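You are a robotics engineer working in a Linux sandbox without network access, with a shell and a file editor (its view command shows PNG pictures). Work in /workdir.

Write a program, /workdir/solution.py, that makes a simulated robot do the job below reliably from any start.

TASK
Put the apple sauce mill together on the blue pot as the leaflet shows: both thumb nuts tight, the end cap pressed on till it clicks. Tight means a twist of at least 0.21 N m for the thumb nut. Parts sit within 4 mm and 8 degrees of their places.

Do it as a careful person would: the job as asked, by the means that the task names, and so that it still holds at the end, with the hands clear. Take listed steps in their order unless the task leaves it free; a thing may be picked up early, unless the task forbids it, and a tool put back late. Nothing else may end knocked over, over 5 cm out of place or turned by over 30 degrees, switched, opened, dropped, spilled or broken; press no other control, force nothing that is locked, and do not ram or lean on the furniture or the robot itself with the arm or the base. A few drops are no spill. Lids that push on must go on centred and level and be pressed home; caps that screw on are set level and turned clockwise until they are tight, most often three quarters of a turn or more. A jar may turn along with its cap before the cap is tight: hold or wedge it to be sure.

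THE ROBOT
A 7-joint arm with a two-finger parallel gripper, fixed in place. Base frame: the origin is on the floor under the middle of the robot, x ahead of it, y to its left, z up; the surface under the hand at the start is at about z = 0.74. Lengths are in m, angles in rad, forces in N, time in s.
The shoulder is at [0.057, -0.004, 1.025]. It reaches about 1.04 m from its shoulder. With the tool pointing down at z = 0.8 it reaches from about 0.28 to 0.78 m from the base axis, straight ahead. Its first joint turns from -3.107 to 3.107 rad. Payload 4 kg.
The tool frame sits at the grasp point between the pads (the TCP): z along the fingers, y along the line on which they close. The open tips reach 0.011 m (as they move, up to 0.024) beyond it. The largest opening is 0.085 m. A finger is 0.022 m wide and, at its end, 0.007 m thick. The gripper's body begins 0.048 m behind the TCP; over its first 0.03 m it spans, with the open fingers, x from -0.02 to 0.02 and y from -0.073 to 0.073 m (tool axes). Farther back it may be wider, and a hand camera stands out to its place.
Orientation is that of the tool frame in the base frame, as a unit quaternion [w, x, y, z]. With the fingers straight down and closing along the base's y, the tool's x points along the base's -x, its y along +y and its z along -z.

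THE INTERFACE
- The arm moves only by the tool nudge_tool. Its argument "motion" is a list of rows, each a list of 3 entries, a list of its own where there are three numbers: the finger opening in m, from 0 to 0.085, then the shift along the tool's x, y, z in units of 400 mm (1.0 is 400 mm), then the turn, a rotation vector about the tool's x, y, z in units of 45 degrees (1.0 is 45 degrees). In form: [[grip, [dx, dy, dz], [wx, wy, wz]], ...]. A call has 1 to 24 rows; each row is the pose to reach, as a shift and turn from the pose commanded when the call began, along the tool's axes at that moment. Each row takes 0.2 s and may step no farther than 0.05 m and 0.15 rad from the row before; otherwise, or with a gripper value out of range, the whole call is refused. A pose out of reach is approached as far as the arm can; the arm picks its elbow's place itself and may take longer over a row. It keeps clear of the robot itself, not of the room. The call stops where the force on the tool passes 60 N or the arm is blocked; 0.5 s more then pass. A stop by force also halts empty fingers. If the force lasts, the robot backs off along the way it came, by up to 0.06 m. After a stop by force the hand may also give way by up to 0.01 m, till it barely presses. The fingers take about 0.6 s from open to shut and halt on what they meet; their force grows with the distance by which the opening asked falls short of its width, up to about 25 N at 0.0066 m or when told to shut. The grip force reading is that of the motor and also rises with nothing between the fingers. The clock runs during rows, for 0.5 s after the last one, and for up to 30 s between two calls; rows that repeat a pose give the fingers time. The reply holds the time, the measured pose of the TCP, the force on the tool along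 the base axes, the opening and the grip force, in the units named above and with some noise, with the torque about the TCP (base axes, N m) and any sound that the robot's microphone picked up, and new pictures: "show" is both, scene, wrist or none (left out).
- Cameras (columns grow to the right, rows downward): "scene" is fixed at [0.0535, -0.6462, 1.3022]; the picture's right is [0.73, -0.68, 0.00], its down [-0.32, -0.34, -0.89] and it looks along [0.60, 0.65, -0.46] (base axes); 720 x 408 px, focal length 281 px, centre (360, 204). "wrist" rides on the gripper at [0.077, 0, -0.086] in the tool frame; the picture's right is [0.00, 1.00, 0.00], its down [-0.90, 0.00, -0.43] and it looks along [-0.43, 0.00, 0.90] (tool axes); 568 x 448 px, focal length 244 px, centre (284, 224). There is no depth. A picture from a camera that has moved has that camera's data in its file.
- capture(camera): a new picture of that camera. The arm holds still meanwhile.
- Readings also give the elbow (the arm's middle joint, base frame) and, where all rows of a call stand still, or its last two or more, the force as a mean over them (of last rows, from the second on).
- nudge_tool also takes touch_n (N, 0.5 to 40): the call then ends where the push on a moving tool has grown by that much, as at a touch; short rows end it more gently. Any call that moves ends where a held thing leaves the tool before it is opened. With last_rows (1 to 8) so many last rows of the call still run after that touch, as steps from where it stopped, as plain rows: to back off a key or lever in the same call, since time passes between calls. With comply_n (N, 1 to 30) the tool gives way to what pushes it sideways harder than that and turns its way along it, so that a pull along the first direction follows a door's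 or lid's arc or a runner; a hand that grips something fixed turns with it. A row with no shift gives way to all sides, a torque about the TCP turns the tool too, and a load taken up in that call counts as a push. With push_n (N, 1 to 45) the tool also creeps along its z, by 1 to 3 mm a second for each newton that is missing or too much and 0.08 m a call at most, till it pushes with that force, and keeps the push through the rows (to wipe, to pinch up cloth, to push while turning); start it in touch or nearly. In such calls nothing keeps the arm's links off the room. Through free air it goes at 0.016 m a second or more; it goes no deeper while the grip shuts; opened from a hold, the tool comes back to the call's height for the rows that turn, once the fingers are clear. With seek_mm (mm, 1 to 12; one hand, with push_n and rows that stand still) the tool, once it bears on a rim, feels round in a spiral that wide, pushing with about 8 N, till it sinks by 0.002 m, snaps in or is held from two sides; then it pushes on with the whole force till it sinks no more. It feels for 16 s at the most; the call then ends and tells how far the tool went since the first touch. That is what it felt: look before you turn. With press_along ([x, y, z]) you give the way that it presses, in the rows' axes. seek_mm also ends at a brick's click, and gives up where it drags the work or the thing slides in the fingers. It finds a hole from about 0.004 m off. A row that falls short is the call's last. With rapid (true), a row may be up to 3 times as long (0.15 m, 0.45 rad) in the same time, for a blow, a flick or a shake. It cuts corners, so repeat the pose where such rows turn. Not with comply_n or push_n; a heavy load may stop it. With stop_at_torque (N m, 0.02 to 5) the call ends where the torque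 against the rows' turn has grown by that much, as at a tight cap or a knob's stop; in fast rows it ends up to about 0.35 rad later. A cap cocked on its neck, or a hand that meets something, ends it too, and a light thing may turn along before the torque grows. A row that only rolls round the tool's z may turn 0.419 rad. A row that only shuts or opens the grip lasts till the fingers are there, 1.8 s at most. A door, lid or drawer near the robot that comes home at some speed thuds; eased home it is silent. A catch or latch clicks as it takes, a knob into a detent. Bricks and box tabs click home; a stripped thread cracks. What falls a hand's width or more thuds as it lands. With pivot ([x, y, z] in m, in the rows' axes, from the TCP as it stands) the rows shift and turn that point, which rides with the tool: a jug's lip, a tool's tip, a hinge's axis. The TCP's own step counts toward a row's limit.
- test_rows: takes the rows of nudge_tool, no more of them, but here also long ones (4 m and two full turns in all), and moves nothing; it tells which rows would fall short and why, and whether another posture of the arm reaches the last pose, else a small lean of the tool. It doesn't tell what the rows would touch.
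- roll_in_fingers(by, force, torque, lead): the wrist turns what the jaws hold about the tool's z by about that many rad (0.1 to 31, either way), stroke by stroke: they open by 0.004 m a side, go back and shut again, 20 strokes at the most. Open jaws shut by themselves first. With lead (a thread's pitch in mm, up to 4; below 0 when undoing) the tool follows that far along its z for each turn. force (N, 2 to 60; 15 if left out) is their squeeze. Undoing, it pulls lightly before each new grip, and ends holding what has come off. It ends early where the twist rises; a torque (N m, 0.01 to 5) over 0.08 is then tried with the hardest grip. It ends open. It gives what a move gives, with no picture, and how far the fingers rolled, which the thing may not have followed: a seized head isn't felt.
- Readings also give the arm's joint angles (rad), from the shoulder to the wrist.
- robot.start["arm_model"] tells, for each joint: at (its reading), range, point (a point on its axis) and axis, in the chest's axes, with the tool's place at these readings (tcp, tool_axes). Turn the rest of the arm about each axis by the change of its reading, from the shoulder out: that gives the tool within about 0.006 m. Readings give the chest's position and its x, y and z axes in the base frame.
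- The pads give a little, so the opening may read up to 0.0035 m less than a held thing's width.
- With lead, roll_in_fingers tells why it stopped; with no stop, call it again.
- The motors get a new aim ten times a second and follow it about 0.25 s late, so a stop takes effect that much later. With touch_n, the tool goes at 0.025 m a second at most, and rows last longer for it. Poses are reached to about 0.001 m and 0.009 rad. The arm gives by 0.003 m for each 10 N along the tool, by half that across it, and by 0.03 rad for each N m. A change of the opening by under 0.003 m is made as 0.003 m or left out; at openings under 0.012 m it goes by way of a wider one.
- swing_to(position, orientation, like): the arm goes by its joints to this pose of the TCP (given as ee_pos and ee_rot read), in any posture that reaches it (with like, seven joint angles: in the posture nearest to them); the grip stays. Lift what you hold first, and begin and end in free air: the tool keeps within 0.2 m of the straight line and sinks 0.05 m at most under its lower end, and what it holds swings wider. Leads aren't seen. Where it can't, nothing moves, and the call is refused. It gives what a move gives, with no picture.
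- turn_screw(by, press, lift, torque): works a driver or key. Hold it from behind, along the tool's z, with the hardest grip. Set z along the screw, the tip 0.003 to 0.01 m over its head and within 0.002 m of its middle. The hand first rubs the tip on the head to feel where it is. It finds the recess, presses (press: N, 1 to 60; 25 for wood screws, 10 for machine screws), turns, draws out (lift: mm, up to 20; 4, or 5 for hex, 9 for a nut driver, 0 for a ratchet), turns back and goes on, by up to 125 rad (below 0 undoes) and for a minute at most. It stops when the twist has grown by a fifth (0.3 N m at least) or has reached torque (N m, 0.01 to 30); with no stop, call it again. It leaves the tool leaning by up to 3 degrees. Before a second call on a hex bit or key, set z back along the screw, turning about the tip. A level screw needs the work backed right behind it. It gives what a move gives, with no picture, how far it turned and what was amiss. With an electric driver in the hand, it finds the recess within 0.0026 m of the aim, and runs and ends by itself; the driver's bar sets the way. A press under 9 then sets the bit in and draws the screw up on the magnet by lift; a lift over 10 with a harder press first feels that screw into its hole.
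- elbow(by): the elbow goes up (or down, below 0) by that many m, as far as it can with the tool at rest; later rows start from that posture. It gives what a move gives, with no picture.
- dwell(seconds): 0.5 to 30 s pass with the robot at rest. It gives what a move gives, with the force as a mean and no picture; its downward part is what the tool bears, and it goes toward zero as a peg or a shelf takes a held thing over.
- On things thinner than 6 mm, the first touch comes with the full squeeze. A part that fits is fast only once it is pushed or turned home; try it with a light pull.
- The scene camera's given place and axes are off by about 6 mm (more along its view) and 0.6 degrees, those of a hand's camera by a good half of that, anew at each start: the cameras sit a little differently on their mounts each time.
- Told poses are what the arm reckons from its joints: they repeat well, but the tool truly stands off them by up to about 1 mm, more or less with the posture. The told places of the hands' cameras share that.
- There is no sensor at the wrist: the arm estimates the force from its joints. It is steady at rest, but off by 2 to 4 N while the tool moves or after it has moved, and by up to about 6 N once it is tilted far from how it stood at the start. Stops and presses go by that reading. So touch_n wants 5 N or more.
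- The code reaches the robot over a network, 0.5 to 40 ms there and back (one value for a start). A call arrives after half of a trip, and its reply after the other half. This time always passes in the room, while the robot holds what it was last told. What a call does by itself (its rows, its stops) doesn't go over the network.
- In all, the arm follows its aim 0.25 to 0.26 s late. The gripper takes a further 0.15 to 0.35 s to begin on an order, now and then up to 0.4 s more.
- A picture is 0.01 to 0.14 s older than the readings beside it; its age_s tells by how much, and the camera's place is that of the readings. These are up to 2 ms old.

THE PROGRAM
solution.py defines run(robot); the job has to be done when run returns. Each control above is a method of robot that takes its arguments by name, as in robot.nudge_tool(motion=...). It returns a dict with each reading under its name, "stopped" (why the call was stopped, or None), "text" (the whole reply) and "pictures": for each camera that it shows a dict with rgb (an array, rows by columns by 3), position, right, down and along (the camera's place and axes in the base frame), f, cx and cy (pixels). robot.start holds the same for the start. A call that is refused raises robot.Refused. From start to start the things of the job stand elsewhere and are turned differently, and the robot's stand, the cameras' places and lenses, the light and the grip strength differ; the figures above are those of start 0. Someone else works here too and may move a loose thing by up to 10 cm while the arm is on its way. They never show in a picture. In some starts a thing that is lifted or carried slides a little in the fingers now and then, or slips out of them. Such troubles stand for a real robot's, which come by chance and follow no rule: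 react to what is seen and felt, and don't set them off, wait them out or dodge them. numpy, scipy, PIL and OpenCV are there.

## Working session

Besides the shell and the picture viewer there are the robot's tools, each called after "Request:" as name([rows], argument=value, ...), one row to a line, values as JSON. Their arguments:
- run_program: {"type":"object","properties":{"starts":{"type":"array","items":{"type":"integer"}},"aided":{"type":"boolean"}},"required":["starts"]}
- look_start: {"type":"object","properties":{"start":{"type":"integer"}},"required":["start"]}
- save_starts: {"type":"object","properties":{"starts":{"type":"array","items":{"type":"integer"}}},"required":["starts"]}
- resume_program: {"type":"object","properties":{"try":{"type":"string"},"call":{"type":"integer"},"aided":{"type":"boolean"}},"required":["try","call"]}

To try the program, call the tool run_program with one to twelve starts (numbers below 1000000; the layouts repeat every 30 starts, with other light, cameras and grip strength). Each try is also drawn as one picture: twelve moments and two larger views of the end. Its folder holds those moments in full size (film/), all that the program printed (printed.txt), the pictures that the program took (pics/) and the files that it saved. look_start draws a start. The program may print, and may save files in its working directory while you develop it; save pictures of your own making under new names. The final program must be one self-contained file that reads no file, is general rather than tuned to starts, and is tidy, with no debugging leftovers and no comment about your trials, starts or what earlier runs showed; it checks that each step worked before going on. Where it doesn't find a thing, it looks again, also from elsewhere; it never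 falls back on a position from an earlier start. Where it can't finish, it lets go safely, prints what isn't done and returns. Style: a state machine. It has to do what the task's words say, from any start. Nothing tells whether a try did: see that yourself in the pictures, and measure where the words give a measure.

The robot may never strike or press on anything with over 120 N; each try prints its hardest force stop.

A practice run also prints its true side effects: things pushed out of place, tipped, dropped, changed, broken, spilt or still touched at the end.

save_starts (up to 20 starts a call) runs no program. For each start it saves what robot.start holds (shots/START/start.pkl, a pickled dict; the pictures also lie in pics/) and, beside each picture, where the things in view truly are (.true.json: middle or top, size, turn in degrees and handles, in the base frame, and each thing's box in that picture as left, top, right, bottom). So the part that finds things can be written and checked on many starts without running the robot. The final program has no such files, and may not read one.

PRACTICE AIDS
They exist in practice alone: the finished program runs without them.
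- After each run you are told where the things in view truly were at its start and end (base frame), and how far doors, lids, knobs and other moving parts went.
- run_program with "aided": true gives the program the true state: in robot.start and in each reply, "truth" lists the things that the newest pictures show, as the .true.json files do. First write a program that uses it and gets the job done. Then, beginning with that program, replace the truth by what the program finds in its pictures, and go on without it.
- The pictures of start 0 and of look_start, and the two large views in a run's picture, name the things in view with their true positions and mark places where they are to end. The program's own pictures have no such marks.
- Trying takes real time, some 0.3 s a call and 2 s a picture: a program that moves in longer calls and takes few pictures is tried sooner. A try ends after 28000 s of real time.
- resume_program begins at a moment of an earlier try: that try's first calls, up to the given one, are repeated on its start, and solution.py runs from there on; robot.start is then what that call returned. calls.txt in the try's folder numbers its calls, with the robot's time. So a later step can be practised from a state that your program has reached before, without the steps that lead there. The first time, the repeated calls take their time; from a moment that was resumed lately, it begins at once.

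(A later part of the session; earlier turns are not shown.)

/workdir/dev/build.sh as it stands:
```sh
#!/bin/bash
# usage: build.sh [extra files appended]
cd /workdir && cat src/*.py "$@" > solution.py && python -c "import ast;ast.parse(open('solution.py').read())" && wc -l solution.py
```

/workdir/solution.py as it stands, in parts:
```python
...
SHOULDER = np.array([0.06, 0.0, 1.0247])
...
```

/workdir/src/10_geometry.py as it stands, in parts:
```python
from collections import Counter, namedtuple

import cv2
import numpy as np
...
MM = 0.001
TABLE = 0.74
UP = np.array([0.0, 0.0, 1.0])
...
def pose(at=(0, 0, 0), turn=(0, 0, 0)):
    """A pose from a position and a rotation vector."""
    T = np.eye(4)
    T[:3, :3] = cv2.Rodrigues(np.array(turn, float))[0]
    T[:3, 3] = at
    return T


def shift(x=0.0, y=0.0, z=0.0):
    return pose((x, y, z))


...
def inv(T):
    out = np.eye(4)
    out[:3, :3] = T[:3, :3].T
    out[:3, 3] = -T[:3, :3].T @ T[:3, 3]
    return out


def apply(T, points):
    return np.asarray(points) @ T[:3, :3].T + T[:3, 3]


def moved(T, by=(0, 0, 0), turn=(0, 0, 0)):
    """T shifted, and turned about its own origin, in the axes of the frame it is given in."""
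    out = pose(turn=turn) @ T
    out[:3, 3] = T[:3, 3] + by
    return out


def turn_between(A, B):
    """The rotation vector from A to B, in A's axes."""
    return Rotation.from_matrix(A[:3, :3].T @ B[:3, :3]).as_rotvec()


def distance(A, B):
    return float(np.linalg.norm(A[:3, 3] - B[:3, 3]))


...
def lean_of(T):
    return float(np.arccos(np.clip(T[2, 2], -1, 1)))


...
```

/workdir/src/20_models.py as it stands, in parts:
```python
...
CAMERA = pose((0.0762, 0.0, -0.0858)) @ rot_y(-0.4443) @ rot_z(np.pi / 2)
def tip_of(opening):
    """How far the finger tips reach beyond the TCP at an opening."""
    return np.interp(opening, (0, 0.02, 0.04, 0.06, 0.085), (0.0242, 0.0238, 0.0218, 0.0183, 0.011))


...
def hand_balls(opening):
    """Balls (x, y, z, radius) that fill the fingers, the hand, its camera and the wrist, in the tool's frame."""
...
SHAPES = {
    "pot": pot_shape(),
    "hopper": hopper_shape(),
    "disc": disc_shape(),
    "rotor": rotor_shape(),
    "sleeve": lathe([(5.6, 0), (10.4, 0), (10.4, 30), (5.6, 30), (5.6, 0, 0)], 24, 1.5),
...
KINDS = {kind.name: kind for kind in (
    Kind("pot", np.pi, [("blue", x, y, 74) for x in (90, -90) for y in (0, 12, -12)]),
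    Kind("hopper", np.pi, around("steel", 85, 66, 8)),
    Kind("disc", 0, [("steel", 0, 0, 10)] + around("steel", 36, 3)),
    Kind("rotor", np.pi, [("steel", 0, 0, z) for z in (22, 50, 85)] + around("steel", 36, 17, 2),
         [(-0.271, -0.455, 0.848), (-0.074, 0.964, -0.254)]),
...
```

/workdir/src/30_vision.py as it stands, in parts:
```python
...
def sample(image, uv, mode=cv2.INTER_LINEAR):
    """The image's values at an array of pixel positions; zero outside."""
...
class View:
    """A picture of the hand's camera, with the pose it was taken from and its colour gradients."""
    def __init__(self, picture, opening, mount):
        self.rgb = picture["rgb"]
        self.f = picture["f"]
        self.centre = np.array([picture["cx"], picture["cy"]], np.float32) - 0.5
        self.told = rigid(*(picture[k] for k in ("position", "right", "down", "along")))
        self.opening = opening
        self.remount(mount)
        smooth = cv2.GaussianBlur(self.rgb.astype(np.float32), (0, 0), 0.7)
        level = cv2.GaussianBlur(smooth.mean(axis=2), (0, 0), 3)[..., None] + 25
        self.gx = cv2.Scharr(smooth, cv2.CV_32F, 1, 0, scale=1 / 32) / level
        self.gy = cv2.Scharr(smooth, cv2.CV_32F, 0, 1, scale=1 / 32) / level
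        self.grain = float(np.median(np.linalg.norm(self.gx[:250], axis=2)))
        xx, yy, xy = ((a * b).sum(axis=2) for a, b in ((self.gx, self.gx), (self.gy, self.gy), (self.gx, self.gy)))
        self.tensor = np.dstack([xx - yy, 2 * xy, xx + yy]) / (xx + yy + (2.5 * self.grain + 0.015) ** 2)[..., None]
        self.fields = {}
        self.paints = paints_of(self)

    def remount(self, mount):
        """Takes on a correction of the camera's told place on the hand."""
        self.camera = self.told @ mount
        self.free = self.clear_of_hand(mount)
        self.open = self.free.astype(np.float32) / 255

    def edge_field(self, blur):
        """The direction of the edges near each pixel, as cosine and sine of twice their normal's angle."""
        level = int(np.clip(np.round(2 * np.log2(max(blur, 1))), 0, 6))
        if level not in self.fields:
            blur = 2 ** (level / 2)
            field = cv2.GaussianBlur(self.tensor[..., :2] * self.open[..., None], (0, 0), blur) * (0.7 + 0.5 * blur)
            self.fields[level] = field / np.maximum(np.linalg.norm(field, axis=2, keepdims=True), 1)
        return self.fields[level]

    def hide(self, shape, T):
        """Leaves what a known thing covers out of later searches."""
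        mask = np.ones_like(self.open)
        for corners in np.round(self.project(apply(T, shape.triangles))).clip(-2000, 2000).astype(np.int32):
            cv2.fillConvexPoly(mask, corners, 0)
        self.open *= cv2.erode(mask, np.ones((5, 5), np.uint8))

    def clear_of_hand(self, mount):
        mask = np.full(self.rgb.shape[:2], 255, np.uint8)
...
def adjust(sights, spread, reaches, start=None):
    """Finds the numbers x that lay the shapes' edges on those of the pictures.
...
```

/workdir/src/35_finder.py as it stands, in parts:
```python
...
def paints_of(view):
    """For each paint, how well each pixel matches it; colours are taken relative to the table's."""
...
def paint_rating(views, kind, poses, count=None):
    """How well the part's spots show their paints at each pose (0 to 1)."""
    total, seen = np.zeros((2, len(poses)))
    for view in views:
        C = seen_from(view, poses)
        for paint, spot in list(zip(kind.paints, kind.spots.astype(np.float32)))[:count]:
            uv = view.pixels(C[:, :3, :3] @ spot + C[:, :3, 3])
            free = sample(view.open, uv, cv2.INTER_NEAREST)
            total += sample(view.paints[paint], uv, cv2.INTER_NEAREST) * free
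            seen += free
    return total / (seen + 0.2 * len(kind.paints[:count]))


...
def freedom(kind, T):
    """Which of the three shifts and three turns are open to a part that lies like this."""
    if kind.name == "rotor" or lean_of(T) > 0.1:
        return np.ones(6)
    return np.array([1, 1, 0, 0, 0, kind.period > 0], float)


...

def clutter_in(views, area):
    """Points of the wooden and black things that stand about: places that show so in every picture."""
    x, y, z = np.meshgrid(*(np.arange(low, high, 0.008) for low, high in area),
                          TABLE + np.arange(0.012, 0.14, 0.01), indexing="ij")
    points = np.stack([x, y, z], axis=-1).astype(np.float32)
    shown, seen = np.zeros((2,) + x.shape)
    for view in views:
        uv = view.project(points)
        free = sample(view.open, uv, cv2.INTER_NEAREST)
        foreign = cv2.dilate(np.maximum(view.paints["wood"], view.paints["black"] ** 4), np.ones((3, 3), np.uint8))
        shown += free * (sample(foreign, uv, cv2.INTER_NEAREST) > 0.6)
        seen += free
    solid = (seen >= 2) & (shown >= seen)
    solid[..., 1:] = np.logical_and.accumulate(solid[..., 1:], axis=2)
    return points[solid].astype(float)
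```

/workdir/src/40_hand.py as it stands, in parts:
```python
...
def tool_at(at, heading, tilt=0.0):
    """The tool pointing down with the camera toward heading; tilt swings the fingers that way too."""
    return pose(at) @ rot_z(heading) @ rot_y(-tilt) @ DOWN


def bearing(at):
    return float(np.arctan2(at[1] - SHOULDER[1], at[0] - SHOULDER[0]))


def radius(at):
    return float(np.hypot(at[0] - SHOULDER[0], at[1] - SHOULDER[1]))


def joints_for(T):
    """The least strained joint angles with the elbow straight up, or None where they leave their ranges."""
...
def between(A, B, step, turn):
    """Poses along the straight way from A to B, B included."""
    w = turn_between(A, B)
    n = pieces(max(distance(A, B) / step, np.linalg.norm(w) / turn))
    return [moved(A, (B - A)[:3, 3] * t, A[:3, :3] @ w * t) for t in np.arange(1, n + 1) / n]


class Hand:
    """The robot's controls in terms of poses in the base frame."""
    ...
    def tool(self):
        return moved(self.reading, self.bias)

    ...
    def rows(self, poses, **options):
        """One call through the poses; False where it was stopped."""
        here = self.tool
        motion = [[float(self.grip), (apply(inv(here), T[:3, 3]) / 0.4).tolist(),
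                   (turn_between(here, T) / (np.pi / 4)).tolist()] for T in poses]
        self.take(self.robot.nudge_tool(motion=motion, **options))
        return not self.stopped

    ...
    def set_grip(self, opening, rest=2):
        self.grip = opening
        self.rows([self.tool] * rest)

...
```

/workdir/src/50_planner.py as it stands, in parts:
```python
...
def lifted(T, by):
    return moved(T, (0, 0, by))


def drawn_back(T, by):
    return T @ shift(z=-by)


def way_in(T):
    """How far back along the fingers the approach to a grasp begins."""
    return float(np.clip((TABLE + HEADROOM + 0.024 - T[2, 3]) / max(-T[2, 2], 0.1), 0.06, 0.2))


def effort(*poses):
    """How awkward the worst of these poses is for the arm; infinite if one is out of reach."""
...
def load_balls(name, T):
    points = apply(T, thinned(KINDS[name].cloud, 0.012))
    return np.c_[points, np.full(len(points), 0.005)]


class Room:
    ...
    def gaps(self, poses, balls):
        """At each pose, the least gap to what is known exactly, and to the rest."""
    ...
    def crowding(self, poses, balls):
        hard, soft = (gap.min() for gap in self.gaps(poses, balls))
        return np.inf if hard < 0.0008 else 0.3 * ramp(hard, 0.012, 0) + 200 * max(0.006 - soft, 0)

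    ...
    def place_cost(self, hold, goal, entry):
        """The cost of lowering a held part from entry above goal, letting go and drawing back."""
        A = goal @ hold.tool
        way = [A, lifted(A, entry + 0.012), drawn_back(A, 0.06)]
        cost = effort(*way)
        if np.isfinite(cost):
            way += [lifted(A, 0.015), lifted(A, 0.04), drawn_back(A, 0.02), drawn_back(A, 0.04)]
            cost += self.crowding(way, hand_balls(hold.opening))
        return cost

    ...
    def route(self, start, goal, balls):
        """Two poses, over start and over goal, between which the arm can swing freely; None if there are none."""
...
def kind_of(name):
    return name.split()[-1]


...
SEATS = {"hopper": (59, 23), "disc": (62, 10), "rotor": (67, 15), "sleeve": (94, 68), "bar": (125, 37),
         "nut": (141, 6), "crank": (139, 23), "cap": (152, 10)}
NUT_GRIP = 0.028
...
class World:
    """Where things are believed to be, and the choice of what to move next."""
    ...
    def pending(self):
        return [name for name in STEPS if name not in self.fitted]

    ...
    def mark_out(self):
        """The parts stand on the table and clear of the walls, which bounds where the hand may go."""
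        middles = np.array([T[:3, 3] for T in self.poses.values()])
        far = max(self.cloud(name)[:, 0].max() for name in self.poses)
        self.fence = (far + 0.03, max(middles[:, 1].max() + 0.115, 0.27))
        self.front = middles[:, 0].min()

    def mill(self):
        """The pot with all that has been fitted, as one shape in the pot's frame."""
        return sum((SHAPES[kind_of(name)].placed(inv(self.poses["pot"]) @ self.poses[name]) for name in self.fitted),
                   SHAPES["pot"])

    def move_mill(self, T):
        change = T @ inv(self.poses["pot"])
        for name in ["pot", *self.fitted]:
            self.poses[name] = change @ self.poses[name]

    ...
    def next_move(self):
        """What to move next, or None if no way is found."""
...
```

```bash
cd /workdir && python - <<'E'
s=open('src/50_planner.py').read()
s=s.replace('''        A = goal @ hold.tool
        way = [A, lifted''','''        A = goal @ hold.tool
        if A[2, 2] > -0.4:
            return np.inf
        way = [A, lifted''')
open('src/50_planner.py','w').write(s)

s=open('src/30_vision.py').read()
i=s.index("        xx, yy, xy =");j=s.index("    def remount")
s=s[:i]+'''
    @cached_property
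    def tensor(self):
        """At each pixel: cosine and sine of twice the angle of an edge's normal, and the edge's strength."""
        xx, yy, xy = ((a * b).sum(axis=2) for a, b in ((self.gx, self.gx), (self.gy, self.gy), (self.gx, self.gy)))
        return np.dstack([xx - yy, 2 * xy, xx + yy]) / (xx + yy + (2.5 * self.grain + 0.015) ** 2)[..., None]

    @cached_property
    def paints(self):
        return {name: np.round(255 * match).astype(np.uint8) for name, match in paints_of(self).items()}

'''+s[j:]
s=s.replace('''        self.open = self.free.astype(np.float32) / 255
''','''        self.open = self.free.astype(np.float32) / 255
        self.fields = {}
''')
s=s.replace('''        """The direction of the edges near each pixel, as cosine and sine of twice their normal's angle."""''','''        """The direction of the edges within about blur of each pixel."""''')
s=s.replace('''        self.open *= cv2.erode(mask, np.ones((5, 5), np.uint8))
''','''        self.open *= cv2.erode(mask, np.ones((5, 5), np.uint8))
        self.fields = {}
''')
open('src/30_vision.py','w').write(s)
s=open('src/10_geometry.py').read()
s=s.replace("from collections import Counter, namedtuple\n","from collections import Counter, namedtuple\nfrom functools import cached_property\n")
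open('src/10_geometry.py','w').write(s)

s=open('src/35_finder.py').read()
s=s.replace("total += sample(view.paints[paint], uv, cv2.INTER_NEAREST) * free","total += sample(view.paints[paint], uv, cv2.INTER_NEAREST) * free / 255")
s=s.replace('''        foreign = cv2.dilate(np.maximum(view.paints["wood"], view.paints["black"] ** 4), np.ones((3, 3), np.uint8))
        shown += free * (sample(foreign, uv, cv2.INTER_NEAREST) > 0.6)
''','''        foreign = (view.paints["wood"] > 150) | (view.paints["black"] > 225)
        shown += free * sample(cv2.dilate(foreign.astype(np.uint8), np.ones((3, 3), np.uint8)), uv, cv2.INTER_NEAREST)
''')
s=s.replace('''def clutter_in(''','''def calibrated(views, things):
    """The correction of the camera's place on the hand under which all pictures agree on (shape, pose) things."""
    def sights(x):
        mount = pose(x[:3], x[3:6])
        poses = [moved(T, (*p[:2], 0), p[2] * UP) for (_, T), p in zip(things, x[6:].reshape(-1, 3))]
        return [(view, shape, inv(view.told @ mount) @ T, {}) for view in views for (shape, _), T in zip(things, poses)]

    spread = [0.004] * 3 + [0.008] * 3 + [0.004, 0.004, 0.03] * len(things)
    x, share, _ = adjust(sights, spread, (8, 5, 3, 2, 1.5, 1, 0.7))
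    return pose(x[:3], x[3:6]), share


def held_pose(view, shape, taken, last):
    """A held part's pose in the tool's frame, given how it was taken and last seen, and the share of edges met."""
    pads = shift(z=0.016)
    eye = inv(view.camera) @ view.told @ inv(CAMERA)

    def placed(x):
        return pads @ pose(x[:3], x[3:]) @ inv(pads) @ taken

    def fit(start, spread, reaches):
        x, share, _ = adjust(lambda x: [(view, shape, eye @ placed(x), {})], spread, reaches, start)
        return placed(x), share

    change = inv(pads) @ last @ inv(taken) @ pads
    start = np.r_[change[:3, 3], turn_between(np.eye(4), change)]
    spread = np.maximum((0.001, 0.0006, 0.003, 0.012, 0.03, 0.012), np.abs(start))
    T, share = fit(start, spread, (6, 4, 3, 2, 1.5, 1, 0.7))
    if share < 0.45:
        for slide, swing in ((0.005, 0), (0.01, 0), (0.002, 0.15), (0.002, -0.15), (0.003, 0.35), (0.003, -0.35)):
            other = fit(np.array([0, 0, slide, 0, swing, 0]), (0.002, 0.001, 0.008, 0.02, 0.3, 0.02), (8, 5, 3, 2, 1.5, 1, 0.7))
            if other[1] > share + 0.06:
                T, share = other
    return T, share


def clutter_in(''')
open('src/35_finder.py','w').write(s)
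E
cat > src/60_job.py <<'E'


# ---------------------------------------------------------------- the job

AREA = ((0.2, 1.0), (-0.7, 0.7))
SEARCH_ORDER = ("pot", "hopper", "bar", "sleeve", "cap", "first nut", "second nut", "crank", "disc", "rotor")
SURE, LIKELY = 0.45, 0.33
WIDE = (6, 4, 3, 2, 1.5, 1, 0.7)
TRIAL_OFFSETS = MM * np.array([(0, 0), (0, 0), (0.9, 0), (-0.9, 0), (0, 0.9), (0, -0.9), (1.4, 1.4), (-1.4, -1.4)])
TWIST = 0.36


def station(reach, side, z, turn, tilt):
    return tool_at((SHOULDER[0] + reach * np.cos(side), reach * np.sin(side), z), side + turn, tilt)


FIRST_STATIONS = [station(reach, side, 1.0, turn, tilt) for reach, side, turn, tilt in (
    (0.40, 0.42, 0, 0.05), (0.40, -0.55, 0, 0.05), (0.58, -0.5, 0, 0.35), (0.58, -0.1, 0, 0.35), (0.58, 0.3, 0, 0.35),
    (0.52, 0.32, 0.9, 0.55))]
MORE_STATIONS = [station(reach, side, 0.99, turn, tilt) for reach, side, turn, tilt in (
    (0.45, 0.6, 0.4, 0.3), (0.66, 0.55, 0, 0.4), (0.74, 0.3, 0, 0.45), (0.74, 0.0, 0, 0.45), (0.74, -0.3, 0, 0.45),
    (0.66, -0.65, 0, 0.4), (0.45, -0.7, -0.4, 0.3), (0.42, 0.0, 0, 0.2))]


class Trouble(Exception):
    """A step did not go as planned."""


class Job:
    """The state machine. Each state is a method that returns the next state, or None at the end."""

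    def __init__(self, robot):
        self.robot = robot
        self.hand = Hand(robot)
        self.world = World()
        self.calibrated = False
        self.move = None
        self.origin = None
        self.held = None
        self.loose_nuts = []
        self.cap_loose = False
        self.tries = Counter()

    def run(self):
        state = self.survey
        while state:
            try:
                state = state()
            except (Trouble, self.robot.Refused) as trouble:
                print(f"{state.__name__}: {trouble}")
                state = self.recover if state != self.give_up else None

    def count(self, what, limit):
        """Counts one more try at something; False once there have been too many."""
        self.tries[what] += 1
        return self.tries[what] <= limit

    # ------------------------------------------------------------ moving

    def go(self, goal, **options):
        if not self.hand.line(goal, **options):
            raise Trouble(self.hand.stopped)

    def travel(self, goal):
        """Goes to a pose over the top of whatever stands between."""
        hand, holding = self.hand, self.held is not None
        balls = hand_balls(max(hand.width, hand.grip))
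        if holding:
            balls = np.vstack([balls, load_balls(kind_of(self.move.name), self.held)])
        ends = self.world.room([self.move.name] if holding else []).route(hand.tool, goal, balls)
        if ends is None:
            raise Trouble("no free way")
        if distance(hand.tool, ends[0]) > 0.002:
            self.go(ends[0], step=0.025, rest=0)
        hand.swing(ends[1])
        if hand.stopped:
            raise Trouble(hand.stopped)
        self.go(goal, step=0.02, rest=2)

    def tour(self, stations):
        """Pictures from those stations that can be reached safely."""
        views, room = [], self.world.room()
        self.hand.grip = 0.085
        for T in stations:
            if joints_for(T) is not None and min(room.gaps([T], hand_balls(0.085))) > 0:
                self.travel(T)
                views.append(self.hand.look())
        return views

    # ------------------------------------------------------------ finding

    def survey(self):
        """Looks over the table and finds all that is not yet fitted."""
        if not self.count(("survey", len(self.world.fitted)), 7):
            return self.give_up
        views = self.tour(FIRST_STATIONS)
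        if not self.calibrated:
            views += self.calibrate(views)
        self.locate(views, SURE)
        if len(self.world.poses) < len(SEARCH_ORDER):
            views += self.tour(MORE_STATIONS)
            self.locate(views, LIKELY)
        if not len(self.world.clutter):
            self.world.clutter = clutter_in(views, AREA)
        return self.choose

    def calibrate(self, views):
        """Finds the camera's true place on the hand from pictures of the pot and the bar; gives the new pictures."""
        more = []
        pot, sure = search(views, KINDS["pot"], AREA)
        if sure < LIKELY:
            more = self.tour(MORE_STATIONS)
            pot, sure = search(views + more, KINDS["pot"], AREA)
        if sure < LIKELY / 2:
            raise Trouble("the pot is not to be seen")
        self.world.poses["pot"] = pot
        self.world.mark_out()
        reach, side = min(radius(pot[:3, 3]), 0.62), bearing(pot[:3, 3])
        more += self.tour([station(reach, side, z, turn, 0) for turn, z in ((1.9, 0.94), (0.65, 0.97), (-0.65, 0.94), (-1.9, 0.97))])
        bar, sure = search(views + more, KINDS["bar"], AREA)
        things = [(SHAPES["pot"], pot)] + [(SHAPES["bar"], bar)] * (sure > LIKELY / 2)
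        self.hand.mount, share = calibrated(views + more, things)
        if share < SURE:
            self.hand.mount = np.eye(4)
            raise Trouble("the pictures do not agree")
        self.calibrated = True
        return more

    def locate(self, views, enough):
        """Confirms the known parts in these pictures, then searches for the others."""
        world = self.world
        for view in views:
            view.remount(self.hand.mount)
        for searching in (False, True):
            for name in SEARCH_ORDER:
                kind = KINDS[kind_of(name)]
                if name in world.fitted or searching == (name in world.poses):
                    continue
                if searching:
                    T, sure = search(views, kind, AREA, (TABLE, TABLE + 0.011) if name == "rotor" else (TABLE,))
                elif name == "pot" and world.fitted:
                    T, sure = self.mill_pose(views)
                else:
                    T, sure = confirmed(views, kind, world.poses[name], reaches=WIDE)
                if sure < (enough if searching else LIKELY):
                    if name != "pot" or not world.fitted:
                        world.poses.pop(name, None)
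                    continue
                if name == "pot" and world.fitted:
                    world.move_mill(T)
                world.poses[name] = T
                for view in views:
                    view.hide(world.mill() if name == "pot" else kind.shape, T)
        if world.poses:
            world.mark_out()

    def mill_pose(self, views, **options):
        """The pot's pose from the edges of the mill as far as it is built, and the share of them that are met."""
        shape, pot = self.world.mill(), self.world.poses["pot"]

        def placed(x):
            return moved(pot, (*x[:2], 0), x[2] * UP)

        x, share, _ = adjust(lambda x: [(view, shape, inv(view.camera) @ placed(x), options) for view in views],
                             (0.002, 0.002, 0.015), WIDE)
        return placed(x), share

    # ------------------------------------------------------------ deciding

    def choose(self):
        world = self.world
        if self.loose_nuts:
            return self.tighten
        if self.cap_loose:
            return self.press
        if not world.pending():
            return self.finish
        if "pot" not in world.poses or world.pending()[0] not in world.poses:
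            return self.survey
        self.move = world.next_move()
        if self.move is None:
            print(f"no way to take the {world.pending()[0]}")
            return self.survey
        return self.approach if self.count(("take", self.move.name), 9) else self.give_up

    # ------------------------------------------------------------ taking

    def approach(self):
        """Goes in to the part, looking at it twice on the way."""
        hand, name, hold = self.hand, self.move.name, self.move.hold
        kind, T = KINDS[kind_of(name)], self.world.poses[name]
        hand.grip = hold.opening
        self.travel(drawn_back(T @ hold.tool, way_in(T @ hold.tool)))
        views = []
        for back in (0.045, 0.0):
            views.append(hand.look())
            T, sure = confirmed(views if freedom(kind, T).all() else views[-1:], kind, T, reaches=WIDE)
            if sure < LIKELY * 0.8:
                raise Trouble(f"the {name} is not where it was")
            self.world.poses[name] = T
            if back:
                self.go(drawn_back(T @ hold.tool, back), step=0.02, rest=2)
        self.go(T @ hold.tool, step=0.005, rest=2, touch_n=10)
        return self.grasp

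    def grasp(self):
        hand, name, hold = self.hand, self.move.name, self.move.hold
        hand.set_grip(0.0)
        if not self.gripping():
            raise Trouble(f"the fingers missed the {name}")
        self.origin = self.world.poses[name]
        if self.move.purpose == "drag":
            return self.drag
        self.held = inv(hold.tool)
        self.go(drawn_back(hand.tool, 0.04), step=0.012, rest=2)
        self.inspect_hold(hand.look())
        return self.carry

    def gripping(self):
        width = self.move.hold.width
        return max(width - 0.004, 0.001) < self.hand.width < width + 0.004

    def inspect_hold(self, view):
        name = self.move.name
        if not self.gripping():
            raise Trouble(f"the {name} has left the fingers")
        self.held, share = held_pose(view, SHAPES[kind_of(name)], inv(self.move.hold.tool), self.held)
        if share < 0.2:
            raise Trouble(f"the {name} does not sit in the fingers as it should")

    def drag(self):
        """Pulls the pot over the table."""
        hand, world = self.hand, self.world
        by = (self.move.goal - self.origin)[:3, 3]
        start = hand.tool
        hand.line(moved(start, by), step=0.006, rest=2)
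        world.poses["pot"] = moved(world.poses["pot"], (hand.tool - start)[:3, 3] * [1, 1, 0])
        self.let_go()
        world.poses["pot"], sure = confirmed([hand.look()], KINDS["pot"], world.poses["pot"], spread=0.006, reaches=(12, 8) + WIDE)
        return self.choose if sure > SURE else self.survey

    def let_go(self):
        self.held = None
        self.hand.set_grip(self.move.hold.opening)
        self.go(drawn_back(self.hand.tool, 0.055), step=0.015, rest=2)

    # ------------------------------------------------------------ placing

    def entry(self):
        return MM * SEATS[kind_of(self.move.name)][1] if self.move.purpose == "fit" else 0.012

    def tool_goal(self, above, aside=(0, 0)):
        return moved(self.move.goal, (*aside, above)) @ inv(self.held)

    def carry(self):
        self.travel(self.tool_goal(self.entry() + 0.012))
        return self.seat if self.move.purpose == "fit" else self.set_down

    def set_down(self):
        hand, name = self.hand, self.move.name
        self.inspect_hold(hand.look())
        hand.line(self.tool_goal(-0.004), step=0.003, rest=0, touch_n=6)
        T = hand.tool @ self.held
        T = moved(self.move.goal, (T - self.move.goal)[:3, 3] * [1, 1, 0])
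        self.world.poses[name] = T
        self.world.parked.add(name)
        self.let_go()
        self.world.poses[name], sure = confirmed([hand.look()], KINDS[kind_of(name)], T, reaches=WIDE)
        return self.choose if sure > LIKELY else self.survey

    def line_up(self):
        """Measures the held part and the mill in one picture, and moves the goal with the mill."""
        hand, world = self.hand, self.world
        view = hand.look()
        self.inspect_hold(view)
        cover = apply(hand.tool @ self.held, SHAPES[kind_of(self.move.name)].triangles)
        pot, share = self.mill_pose([view], cover=cover)
        if share < 0.25:
            raise Trouble("the mill is not where it was")
        self.move = self.move._replace(goal=pot @ inv(world.poses["pot"]) @ self.move.goal)
        world.move_mill(pot)

    def seat(self):
        """Lowers the part into its seat till it touches; where it stays high, tries again a little aside."""
        hand, entry = self.hand, self.entry()
        self.line_up()
        for aside in TRIAL_OFFSETS:
            self.go(self.tool_goal(entry + 0.004, aside), step=0.008, rest=2)
            self.line_up()
            self.go(self.tool_goal(entry + 0.002, aside), rest=1)
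            hand.line(self.tool_goal(-0.005, aside), step=0.004, rest=0, touch_n=6)
            if not self.gripping():
                raise Trouble(f"the {self.move.name} has left the fingers")
            if (hand.tool @ self.held - self.move.goal)[2, 3] < min(0.5 * entry, 0.004) or self.move.name == "cap":
                return self.release
        raise Trouble(f"the {self.move.name} does not go in")

    def release(self):
        """Lets go of the seated part and checks where it has come to sit."""
        hand, world, name = self.hand, self.world, self.move.name
        world.poses[name] = self.move.goal
        self.let_go()
        cover = apply(world.poses["pot"], world.mill().triangles)
        kind = KINDS[kind_of(name)]
        T, share = fitted([hand.look()], kind, self.move.goal, 0.0015, (1, 1, 0, 0, 0, kind.period > 0), WIDE, cover=cover)
        world.poses[name] = T
        if share < 0.25 or distance(T, self.move.goal) > 0.004:
            raise Trouble(f"the {name} is not in its seat")
        world.fitted.append(name)
        print(f"the {name} is in place")
        if kind.name == "nut":
            self.loose_nuts.append(name)
        self.cap_loose = name == "cap"
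        return self.choose

    # ------------------------------------------------------------ making fast

    def upright_over(self, name, height, opening):
        """Brings the upright hand over a fitted part; gives the tool's pose with the TCP height above its foot."""
        world = self.world
        at = world.poses[name][:3, 3] + height * UP
        room = world.room([name])
        options = [tool_at(at, bearing(at) + a) for a in (0, 0.4, -0.4, 0.8, -0.8, 1.2, -1.2)]
        A = min(options, key=lambda T: effort(T) + room.crowding([T], hand_balls(opening)))
        self.hand.grip = opening
        self.travel(lifted(A, 0.03))
        pot, share = self.mill_pose([self.hand.look()])
        if share < 0.25:
            raise Trouble("the mill is not where it was")
        A = pot @ inv(world.poses["pot"]) @ A
        world.move_mill(pot)
        return A

    def tighten(self):
        hand, name = self.hand, self.loose_nuts[0]
        if not self.count(("tighten", name), 4):
            return self.give_up
        A = self.upright_over(name, NUT_GRIP, 0.04)
        self.go(A, step=0.005, rest=2, touch_n=10)
        for _ in range(4):
            hand.take(self.robot.roll_in_fingers(by=31, force=15, torque=TWIST, lead=1))
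            if "tight" in hand.text:
                break
        self.world.poses[name] = lifted(self.world.poses[name], (hand.tool - A)[2, 3])
        hand.set_grip(0.04)
        self.go(lifted(hand.tool, 0.04), step=0.015)
        self.loose_nuts.pop(0)
        return self.choose

    def press(self):
        hand = self.hand
        if not self.count("press", 4):
            return self.give_up
        A = self.upright_over("cap", 0.016 + tip_of(0) + 0.008, 0.0)
        hand.line(lifted(A, -0.012), step=0.003, rest=0, touch_n=6)
        hand.rows([hand.tool] * 15, push_n=45)
        self.go(lifted(hand.tool, 0.03), step=0.015)
        self.cap_loose = False
        return self.choose

    # ------------------------------------------------------------ ending

    def recover(self):
        """Gets the hand free and empty after trouble, and looks again."""
        hand = self.hand
        if not self.count("recover", 25):
            return self.give_up
        if self.held is not None and self.gripping():
            if not self.count(("put back", self.move.name), 4):
                return self.give_up
            self.move = self.move._replace(goal=self.origin, purpose="park")
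            return self.carry
        if self.held is not None:
            self.world.poses.pop(self.move.name, None)
        self.held = None
        hand.set_grip(max(hand.grip, min(hand.width + 0.016, 0.085)))
        hand.line(drawn_back(hand.tool, 0.04), step=0.01)
        return self.survey

    def finish(self):
        self.travel(FIRST_STATIONS[3])
        print("the mill is together, both nuts are tight and the cap is pressed on")

    def give_up(self):
        undone = [f"fit the {name}" for name in self.world.pending()] + [f"tighten the {name}" for name in self.loose_nuts]
        print("not done: " + ", ".join(undone + ["press the cap on"] * self.cap_loose))


def run(robot):
    Job(robot).run()
E
cat > dev/trace.py <<'E'


# ================= dev tracing
import time, pickle, sys, os
np.set_printoptions(precision=1,suppress=True,linewidth=200)
_NAMES={'mill pot':'pot','mill hopper':'hopper','sieve disc':'disc','mill rotor':'rotor','spacer sleeve':'sleeve','bridge bar':'bar','mill crank':'crank','thumb nut':'nut','end cap':'cap'}
_T={'clock':0,'n':0,'job':None,'pic':0,'truth':None}
def _p(*a): print('[%4.0f #%d]'%(_T['clock'],_T['n']),*a)
_take=Hand.take
def take(self,r):
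    _take(self,r);_T['clock']=r.get('clock',0);_T['n']+=1
    extra=[l for l in self.text.split('\n') if l and not l.startswith(('clock','ee_','ft_','wrist_t','grip_w','grasp_f','joint','elbow','chest'))]
    if extra: _p('  TXT',' / '.join(extra)[:420],'| z%.1f F'%(self.tool[2,3]*1e3),self.force,'w%.1f'%(self.width*1e3))
Hand.take=take
_look=Hand.look
def look(self):
    o=self.robot.capture(camera='wrist');pc=o['pictures']['wrist'];_T['n']+=1
    view=View(pc,self.width,self.mount);self.bias=(view.told@inv(CAMERA))[:3,3]-self.reading[:3,3]
    j=_T['job'];_T['pic']+=1;_T['truth']=o.get('truth');view.id=_T['pic']
    pc=dict(pc);pc['rgb']=cv2.imencode('.png',pc['rgb'])[1]
    pickle.dump(dict(pc=pc,tool=self.tool,width=self.width,mount=self.mount,truth=o.get('truth'),poses=dict(j.world.poses),fitted=list(j.world.fitted),held=j.held,move=j.move and (j.move.name,tuple(j.move.hold),j.move.goal,j.move.purpose),state=_T.get('state')),open('v%03d.pkl'%_T['pic'],'wb'))
    return view
Hand.look=look
def _wrap(name):
    f=getattr(Job,name)
    def g(self,*a,**k):
        _T['job']=self;_T['state']=name;t=time.process_time()
        if name not in('choose','grasp','carry','release','seat'): _p(name.upper(),self.move.name if self.move and name in('approach',) else '')
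        r=f(self,*a,**k)
        if name=='choose' and r==self.approach:
            m=self.move;_p('MOVE',m.purpose,m.name,'pitch %.0f cost %.1f'%(np.degrees(m.hold.pitch),m.cost),'from',self.world.poses[m.name][:3,3]*1e3,'to',m.goal[:3,3]*1e3)
        if name=='survey':
            _p('  found',{k:(v[:3,3]*1e3).round().astype(int).tolist()+([round(np.degrees(lean_of(v)))] if lean_of(v)>.05 else []) for k,v in self.world.poses.items() if k not in self.world.fitted},'cpu %.0f'%(time.process_time()-t))
            pickle.dump(dict(self.world.__dict__,mount=self.hand.mount),open('world%03d.pk'%_T['pic'],'wb'))
        return r
    g.__name__=name;setattr(Job,name,g)
for _n in 'survey choose approach grasp drag carry set_down seat release tighten press recover finish give_up'.split(): _wrap(_n)
def _d(A,B): return np.r_[(B-A)[:3,3]*1e3,np.degrees(A[:3,:3]@turn_between(A,B))]
_fitted=fitted
_depth=[0]
def fitted(views,kind,T,*a,**k):
    r=_fitted(views,kind,T,*a,**k)
    if not _depth[0]: _p('  fit',kind.name,'v',views[-1].id,_d(T,r[0]),'share %.2f'%r[1])
    return r
_confirmed=confirmed
def confirmed(views,kind,T,**k):
    _depth[0]+=1;r=_confirmed(views,kind,T,**k);_depth[0]-=1
    if not _depth[0]: _p('  conf',kind.name,'v',views[-1].id,_d(T,r[0]),'sure %.2f'%r[1])
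    return r
_search=search
def search(views,kind,*a,**k):
    _depth[0]+=1;r=_search(views,kind,*a,**k);_depth[0]-=1
    _p('  search',kind.name,'%.2f'%r[1],None if r[0] is None else r[0][:3,3]*1e3)
    return r
_held=held_pose
def held_pose(view,shape,taken,last):
    r=_held(view,shape,taken,last);c=shift(z=-.016)@r[0]@inv(taken)@shift(z=.016)
    _p('  held v',view.id,_d(np.eye(4),c),'share %.2f w%.1f'%(r[1],view.opening*1e3));return r
_cal=calibrated
def calibrated(v,t):
    r=_cal(v,t);_p('  mount',np.r_[r[0][:3,3],turn_between(np.eye(4),r[0])]*1e3,'%.2f'%r[1]);return r
_mp=Job.mill_pose
def mill_pose(self,views,**k):
    r=_mp(self,views,**k);_p('  mill v',views[-1].id,_d(self.world.poses['pot'],r[0])[[0,1,5]],'share %.2f'%r[1]);return r
Job.mill_pose=mill_pose
_line=Hand.line
def line(self,goal,**k):
    r=_line(self,goal,**k);j=_T['job']
    if k.get('touch_n') and j and j.held is not None: _p('  lowered',(self.tool@j.held-j.move.goal)[:3,3]*1e3,'stop' if self.stopped else 'free')
    elif not self.stopped and distance(self.tool,goal)>.002 and k.get('rest',1): _p('  short by',(goal-self.tool)[:3,3]*1e3)
    return r
Hand.line=line
E
dev/build.sh dev/trace.py
```

```text
1637 solution.py
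```

Request:
run_program(starts=[7,20,23])

```text
start 7: the program ran to its end; ended at 17 s after 14 calls; force stops 0; side effects: none; picture: runs/020_start7/film.png
truly, at the start (base frame, m): mill pot middle [0.686, 0.049, 0.813], turned -90.0 degrees; mill hopper middle [0.691, 0.405, 0.773], turned -82.0 degrees; sieve disc middle [0.412, -0.116, 0.75], turned -164.0 degrees; mill rotor middle [0.447, -0.019, 0.787], turned 89.0 degrees; spacer sleeve middle [0.504, 0.179, 0.755], turned -102.0 degrees; bridge bar middle [0.446, 0.149, 0.745], turned 83.0 degrees; mill crank middle [0.593, -0.21, 0.761], turned 114.0 degrees; thumb nut middle [0.568, 0.173, 0.749], turned 46.0 degrees; thumb nut middle [0.383, 0.282, 0.749], turned -59.0 degrees; end cap middle [0.751, -0.276, 0.748], turned 142.0 degrees
truly, at the end (base frame, m): mill pot middle [0.686, 0.049, 0.813], turned -90.0 degrees; mill hopper middle [0.691, 0.405, 0.773], turned -82.0 degrees; sieve disc middle [0.412, -0.116, 0.75], turned -164.0 degrees; mill rotor middle [0.447, -0.019, 0.787], turned 89.0 degrees; spacer sleeve middle [0.504, 0.179, 0.755], turned -102.0 degrees; bridge bar middle [0.446, 0.149, 0.745], turned 83.0 degrees; mill crank middle [0.593, -0.21, 0.761], turned 114.0 degrees; thumb nut middle [0.568, 0.173, 0.749], turned 46.0 degrees; thumb nut middle [0.383, 0.282, 0.749], turned -59.0 degrees; end cap middle [0.751, -0.276, 0.748], turned 142.0 degrees
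[   0 #1] SURVEY 
survey: no free way
[   0 #1] RECOVER 
[   1 #2]   TXT mean force: [-0.01, 0.01, 0.0] | z1043.7 F [ 0.2 -0.1  0. ] w85.2
[   3 #3] SURVEY 
survey: no free way
[   3 #3] RECOVER 
[   4 #4]   TXT mean force: [1.26, -0.86, 1.17] | z1083.4 F [ 1.2 -0.9  1.3] w85.2
[   5 #5] SURVEY 
survey: no free way
[   5 #5] RECOVER 
[   6 #6]   TXT mean force: [1.87, -0.75, 0.37] | z1123.8 F [ 1.9 -0.7  0.4] w85.2
[   8 #7] SURVEY 
survey: no free way
[   8 #7] RECOVER 
[   9 #8]   TXT mean force: [2.34, -0.08, -0.31] | z1163.6 F [ 2.3 -0.2 -0.3] w85.2
[  11 #9] SURVEY 
survey: no free way
[  11 #9] RECOVER 
[  12 #10]   TXT mean force: [0.89, -0.48, 0.04] | z1203.6 F [ 0.8 -0.5 -0.1] w85.2
[  13 #11] SURVEY 
survey: no free way
[  13 #11] RECOVER 
[  14 #12]   TXT mean force: [1.91, 0.03, 0.22] | z1243.6 F [1.7 0.  0.2] w85.2
[  15 #13]   TXT out of reach, approached as far as the arm can: row 3 (row 3: joint 6 at its end (1 is at the shoulder); short by 0.006 m and 0.0 rad) | z1261.1 F [ 2.  -0.6  0.4] w85.2
[  15 #13]   short by [-0.1  0.2 22.5]
[  15 #13] SURVEY 
survey: no free way
[  15 #13] RECOVER 
[  16 #14]   TXT mean force: [1.89, -0.53, 0.55] | z1261.1 F [ 2.  -0.6  0.6] w85.2
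[  17 #15]   TXT out of reach, approached as far as the arm can: row 1 (row 1: joint 6 at its end (1 is at the shoulder); short by 0.006 m and 0.0 rad) | z1263.2 F [ 2.9 -1.2  0.4] w85.2
[  17 #15]   short by [ 0.8  0.5 37.9]
[  17 #15] SURVEY 
[  17 #15]   found {} cpu 0
[  17 #15] GIVE_UP 
not done: fit the hopper, fit the disc, fit the rotor, fit the sleeve, fit the bar, fit the first nut, fit the second nut, fit the crank, fit the cap

start 20: the program ran to its end; ended at 218 s after 129 calls; force stops 0; side effects: mill bowl is still touched; picture: runs/020_start20/film.png
truly, at the start (base frame, m): mill pot middle [0.633, 0.062, 0.813], turned -95.0 degrees; mill hopper middle [0.637, 0.317, 0.773], turned 4.0 degrees; sieve disc middle [0.553, -0.146, 0.75], turned -88.0 degrees; mill rotor middle [0.443, -0.268, 0.787], turned 160.0 degrees; spacer sleeve middle [0.455, 0.381, 0.755], turned -21.0 degrees; bridge bar middle [0.397, -0.003, 0.745], turned -33.0 degrees; mill crank middle [0.618, -0.289, 0.761], turned 138.0 degrees; thumb nut middle [0.403, 0.426, 0.749], turned 21.0 degrees; thumb nut middle [0.429, 0.22, 0.749], turned 102.0 degrees; end cap middle [0.448, -0.126, 0.748], turned -124.0 degrees; caddy deck middle [0.565, -0.508, 0.754], turned -90.0 degrees; topping spoon middle [0.725, -0.34, 0.809], turned -90.0 degrees; rotor rest middle [0.665, -0.155, 0.756], turned -90.0 degrees; topping spoon middle [0.725, -0.39, 0.809], turned -90.0 degrees
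truly, at the end (base frame, m): mill pot middle [0.633, 0.062, 0.813], turned -95.0 degrees; mill hopper middle [0.612, 0.32, 1.046], turned 42.0 degrees; sieve disc middle [0.553, -0.146, 0.75], turned -88.0 degrees; mill rotor middle [0.443, -0.268, 0.787], turned 160.0 degrees; spacer sleeve middle [0.455, 0.381, 0.755], turned -21.0 degrees; bridge bar middle [0.397, -0.003, 0.745], turned -33.0 degrees; mill crank middle [0.618, -0.289, 0.761], turned 138.0 degrees; thumb nut middle [0.403, 0.426, 0.749], turned 21.0 degrees; thumb nut middle [0.429, 0.22, 0.749], turned 102.0 degrees; end cap middle [0.448, -0.126, 0.748], turned -124.0 degrees; apple sauce mill leaflet middle [0.884, 0.073, 0.873], turned -92.0 degrees
stopped in row 3: the force on the tool changed by as much as was asked; the commanded pose now lies on the row's line, as far along as the tool got | z892.3 F [ 2.   0.6 -1.2] w4.0
[ 174 #103]   lowered [ 2.4  1.2 25. ] stop
[ 175 #104]   TXT mean force: [1.97, -0.5, -3.31] | z894.8 F [ 1.6 -0.3 -3.7] w4.0
[ 175 #105]   held v 31 [-3.1  1.   4.9 -1.4  1.6  1.4] share 0.58 w4.0
[ 175 #105]   mill v 31 [ 0.1 -0.2  0.1] share 0.50
[ 177 #107]   TXT stopped in row 3: the force on the tool changed by as much as was asked; the commanded pose now lies on the row's line, as far along as the tool got | z892.2 F [ 1.9  0.7 -1.1] w4.0
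[ 177 #107]   lowered [-1.8 -2.  24.3] stop
seat: the hopper does not go in
[ 177 #107] RECOVER 
[ 186 #110]   TXT mean force: [1.86, 0.53, -2.43] | z832.3 F [ 2.   0.7 -2.5] w4.0
[ 186 #110] SET_DOWN 
[ 186 #111]   held v 32 [-2.9  1.2  5.  -1.4  1.8  1.1] share 0.53 w4.0
[ 189 #112]   TXT stopped in row 10: the force on the tool changed by as much as was asked; the commanded pose now lies on the row's line, as far along as the tool got | z808.1 F [ 0.4  0.2 -0.6] w4.0
[ 189 #112]   lowered [ 1.1 -0.1 -0.4] stop
[ 190 #113]   TXT mean force: [0.73, 0.09, 0.89] | z808.1 F [0.9 0.3 1.4] w30.0
[ 192 #114]   TXT mean force: [1.27, 0.47, -0.08] | z854.8 F [1.3 0.7 0.1] w30.0
[ 192 #115]   conf hopper v 33 [-0.8 -0.4  0.   0.   0.   0.3] sure 0.46
[ 192 #115] MOVE fit hopper pitch 0 cost 1.3 from [617.8 340.2 740. ] to [632.5  61.3 799. ]
[ 192 #115] APPROACH hopper
[ 207 #118]   TXT mean force: [1.43, -0.96, 1.84] | z889.0 F [ 1.5 -1.3  2.3] w30.0
[ 207 #119]   conf hopper v 34 [ 1.6  0.2  0.   0.   0.  -0.6] sure 0.46
[ 209 #120]   TXT mean force: [1.48, -0.56, 0.33] | z843.6 F [ 1.4 -0.4  0.6] w30.0
[ 209 #121]   conf hopper v 35 [-0.2 -0.4  0.   0.   0.  -0.1] sure 0.42
[ 212 #122]   TXT mean force: [1.42, 0.08, 0.68] | z804.9 F [1.4 0.1 0.7] w30.0
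[ 213 #123]   TXT mean force: [1.95, 0.17, 1.6] | z804.2 F [2.  0.  1.5] w3.6
[ 215 #124]   TXT mean force: [1.4, -0.87, -3.12] | z838.7 F [ 1.4 -1.4 -3.2] w3.6
[ 215 #125]   held v 36 [ 0.3 -0.5  0.8  1.3  0.   0.1] share 0.55 w3.6
carry: it found no way there; nothing moved
[ 218 #126] RECOVER 
carry: it found no way there; nothing moved
[ 218 #126] RECOVER 
carry: it found no way there; nothing moved
[ 218 #126] RECOVER 
[ 218 #126] GIVE_UP 
not done: fit the hopper, fit the disc, fit the rotor, fit the sleeve, fit the bar, fit the first nut, fit the second nut, fit the crank, fit the cap

start 23: the program ran to its end; ended at 840 s after 288 calls; force stops 0; side effects: none; picture: runs/020_start23/film.png
truly, at the start (base frame, m): mill pot middle [0.716, 0.132, 0.813], turned -82.0 degrees; mill hopper middle [0.753, 0.42, 0.773], turned -85.0 degrees; sieve disc middle [0.531, 0.038, 0.75], turned -32.0 degrees; mill rotor middle [0.579, -0.121, 0.787], turned -154.0 degrees; spacer sleeve middle [0.601, 0.455, 0.755], turned -90.0 degrees; bridge bar middle [0.506, 0.295, 0.745], turned 102.0 degrees; mill crank middle [0.722, -0.177, 0.761], turned 29.0 degrees; thumb nut middle [0.529, 0.477, 0.749], turned -30.0 degrees; thumb nut middle [0.592, 0.374, 0.749], turned 11.0 degrees; end cap middle [0.42, -0.046, 0.748], turned -65.0 degrees
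truly, at the end (base frame, m): mill pot middle [0.716, 0.132, 0.813], turned -82.0 degrees; mill hopper middle [0.716, 0.132, 0.832], turned -82.0 degrees; sieve disc middle [0.716, 0.133, 0.812], turned -22.0 degrees; mill rotor middle [0.716, 0.134, 0.855], turned -83.0 degrees; spacer sleeve middle [0.717, 0.134, 0.849], turned -124.0 degrees; bridge bar middle [0.716, 0.133, 0.87], turned -82.0 degrees; mill crank middle [0.711, 0.167, 0.899], turned 98.0 degrees; thumb nut middle [0.702, 0.235, 0.884], turned -81.0 degrees; thumb nut middle [0.73, 0.029, 0.884], turned -40.0 degrees; end cap middle [0.716, 0.134, 0.901], turned 178.0 degrees; rotor rest middle [0.765, -0.055, 0.756], turned -90.0 degrees; topping spoon middle [0.825, -0.24, 0.809], turned -90.0 degrees; topping spoon middle [0.825, -0.29, 0.809], turned -90.0 degrees; topping spoon middle [0.825, -0.34, 0.809], turned -90.0 degrees; spoon block middle [0.825, -0.345, 0.755], turned -90.0 degrees; topping spoon middle [0.825, -0.39, 0.809], turned -90.0 degrees
 -0.4] w37.6
[ 785 #259]   TXT mean force: [-0.02, 1.07, -0.12] | z961.4 F [-0.1  0.7 -0.3] w37.6
[ 785 #260]   fit crank v 74 [-0.7  1.2  0.   0.   0.   0.3] share 0.65
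the crank is in place
[ 785 #260] MOVE fit cap pitch -8 cost 0.8 from [419.4 -44.4 740. ] to [716.1 133.6 892. ]
[ 785 #260] APPROACH cap
[ 792 #262]   TXT mean force: [0.56, 1.23, 0.6] | z889.4 F [0.3 1.2 0.5] w34.4
[ 792 #263]   conf cap v 75 [-0.2 -0.2  0.   0.   0.   0. ] sure 0.54
[ 794 #264]   TXT mean force: [1.77, 1.01, 0.22] | z811.9 F [1.8 0.9 0.5] w34.4
[ 794 #265]   conf cap v 76 [ 0.4 -0.   0.   0.   0.   0. ] sure 0.56
[ 797 #266]   TXT mean force: [0.66, 0.84, 0.66] | z766.6 F [0.5 0.9 0.9] w34.4
[ 798 #267]   TXT mean force: [0.59, 0.78, 0.84] | z766.6 F [0.6 0.7 0.8] w19.2
[ 800 #268]   TXT mean force: [1.88, 1.15, 0.11] | z806.6 F [ 2.   1.1 -0.3] w19.2
[ 800 #269]   held v 77 [-0.   0.1 -0.  -0.  -0.1 -0. ] share 0.82 w19.2
[ 810 #272]   TXT mean force: [0.77, 0.96, -0.04] | z941.1 F [0.1 0.8 0.8] w18.8
[ 810 #273]   held v 78 [ 0.7  0.  -1.4  0.   0.1 -0. ] share 0.69 w18.8
[ 810 #273]   mill v 78 [-0.5  1.  -0. ] share 0.57
[ 812 #274]   TXT mean force: [-0.29, 0.97, 0.81] | z931.9 F [-0.4  0.9  0.9] w18.8
[ 812 #275]   held v 79 [ 0.7  0.  -1.7 -0.   0.1  0. ] share 0.61 w18.8
[ 812 #275]   mill v 79 [ 0.1 -0.   0. ] share 0.54
[ 815 #277]   TXT stopped in row 5: the force on the tool changed by as much as was asked; the commanded pose now lies on the row's line, as far along as the tool got | z919.7 F [1.5 1.3 0.3] w18.8
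[ 815 #277]   lowered [ 0.4 -0.7  2.1] stop
[ 816 #278]   TXT mean force: [1.07, 1.22, -0.68] | z919.1 F [ 0.8  1.5 -1.7] w34.4
[ 818 #279]   TXT mean force: [-0.14, 0.94, -0.13] | z974.0 F [-0.1  1.  -0.4] w34.4
[ 818 #280]   fit cap v 80 [ 0.7  0.2  0.   0.   0.  -0. ] share 0.74
the cap is in place
[ 818 #280] PRESS 
[ 826 #282]   TXT mean force: [2.32, 1.05, 0.76] | z969.4 F [2.1 1.1 0.9] w0.0
[ 826 #283]   mill v 81 [ 0.1 -0.5  0.1] share 0.56
[ 830 #284]   TXT stopped in row 14: the force on the tool changed by as much as was asked; the commanded pose now lies on the row's line, as far along as the tool got | z934.3 F [0.6 0.8 1.8] w0.0
[ 833 #285]   TXT mean force: [-8.38, -0.84, 35.77] / heard: snap | z932.3 F [-10.2  -0.8  44.2] w0.0
[ 835 #286]   short by [ 0.  -0.1 29.6]
[ 835 #286] FINISH 
[ 840 #289]   TXT mean force: [-0.12, 1.8, -0.56] | z999.8 F [-0.2  1.7 -0.6] w0.0
the mill is together, both nuts are tight and the cap is pressed on
```

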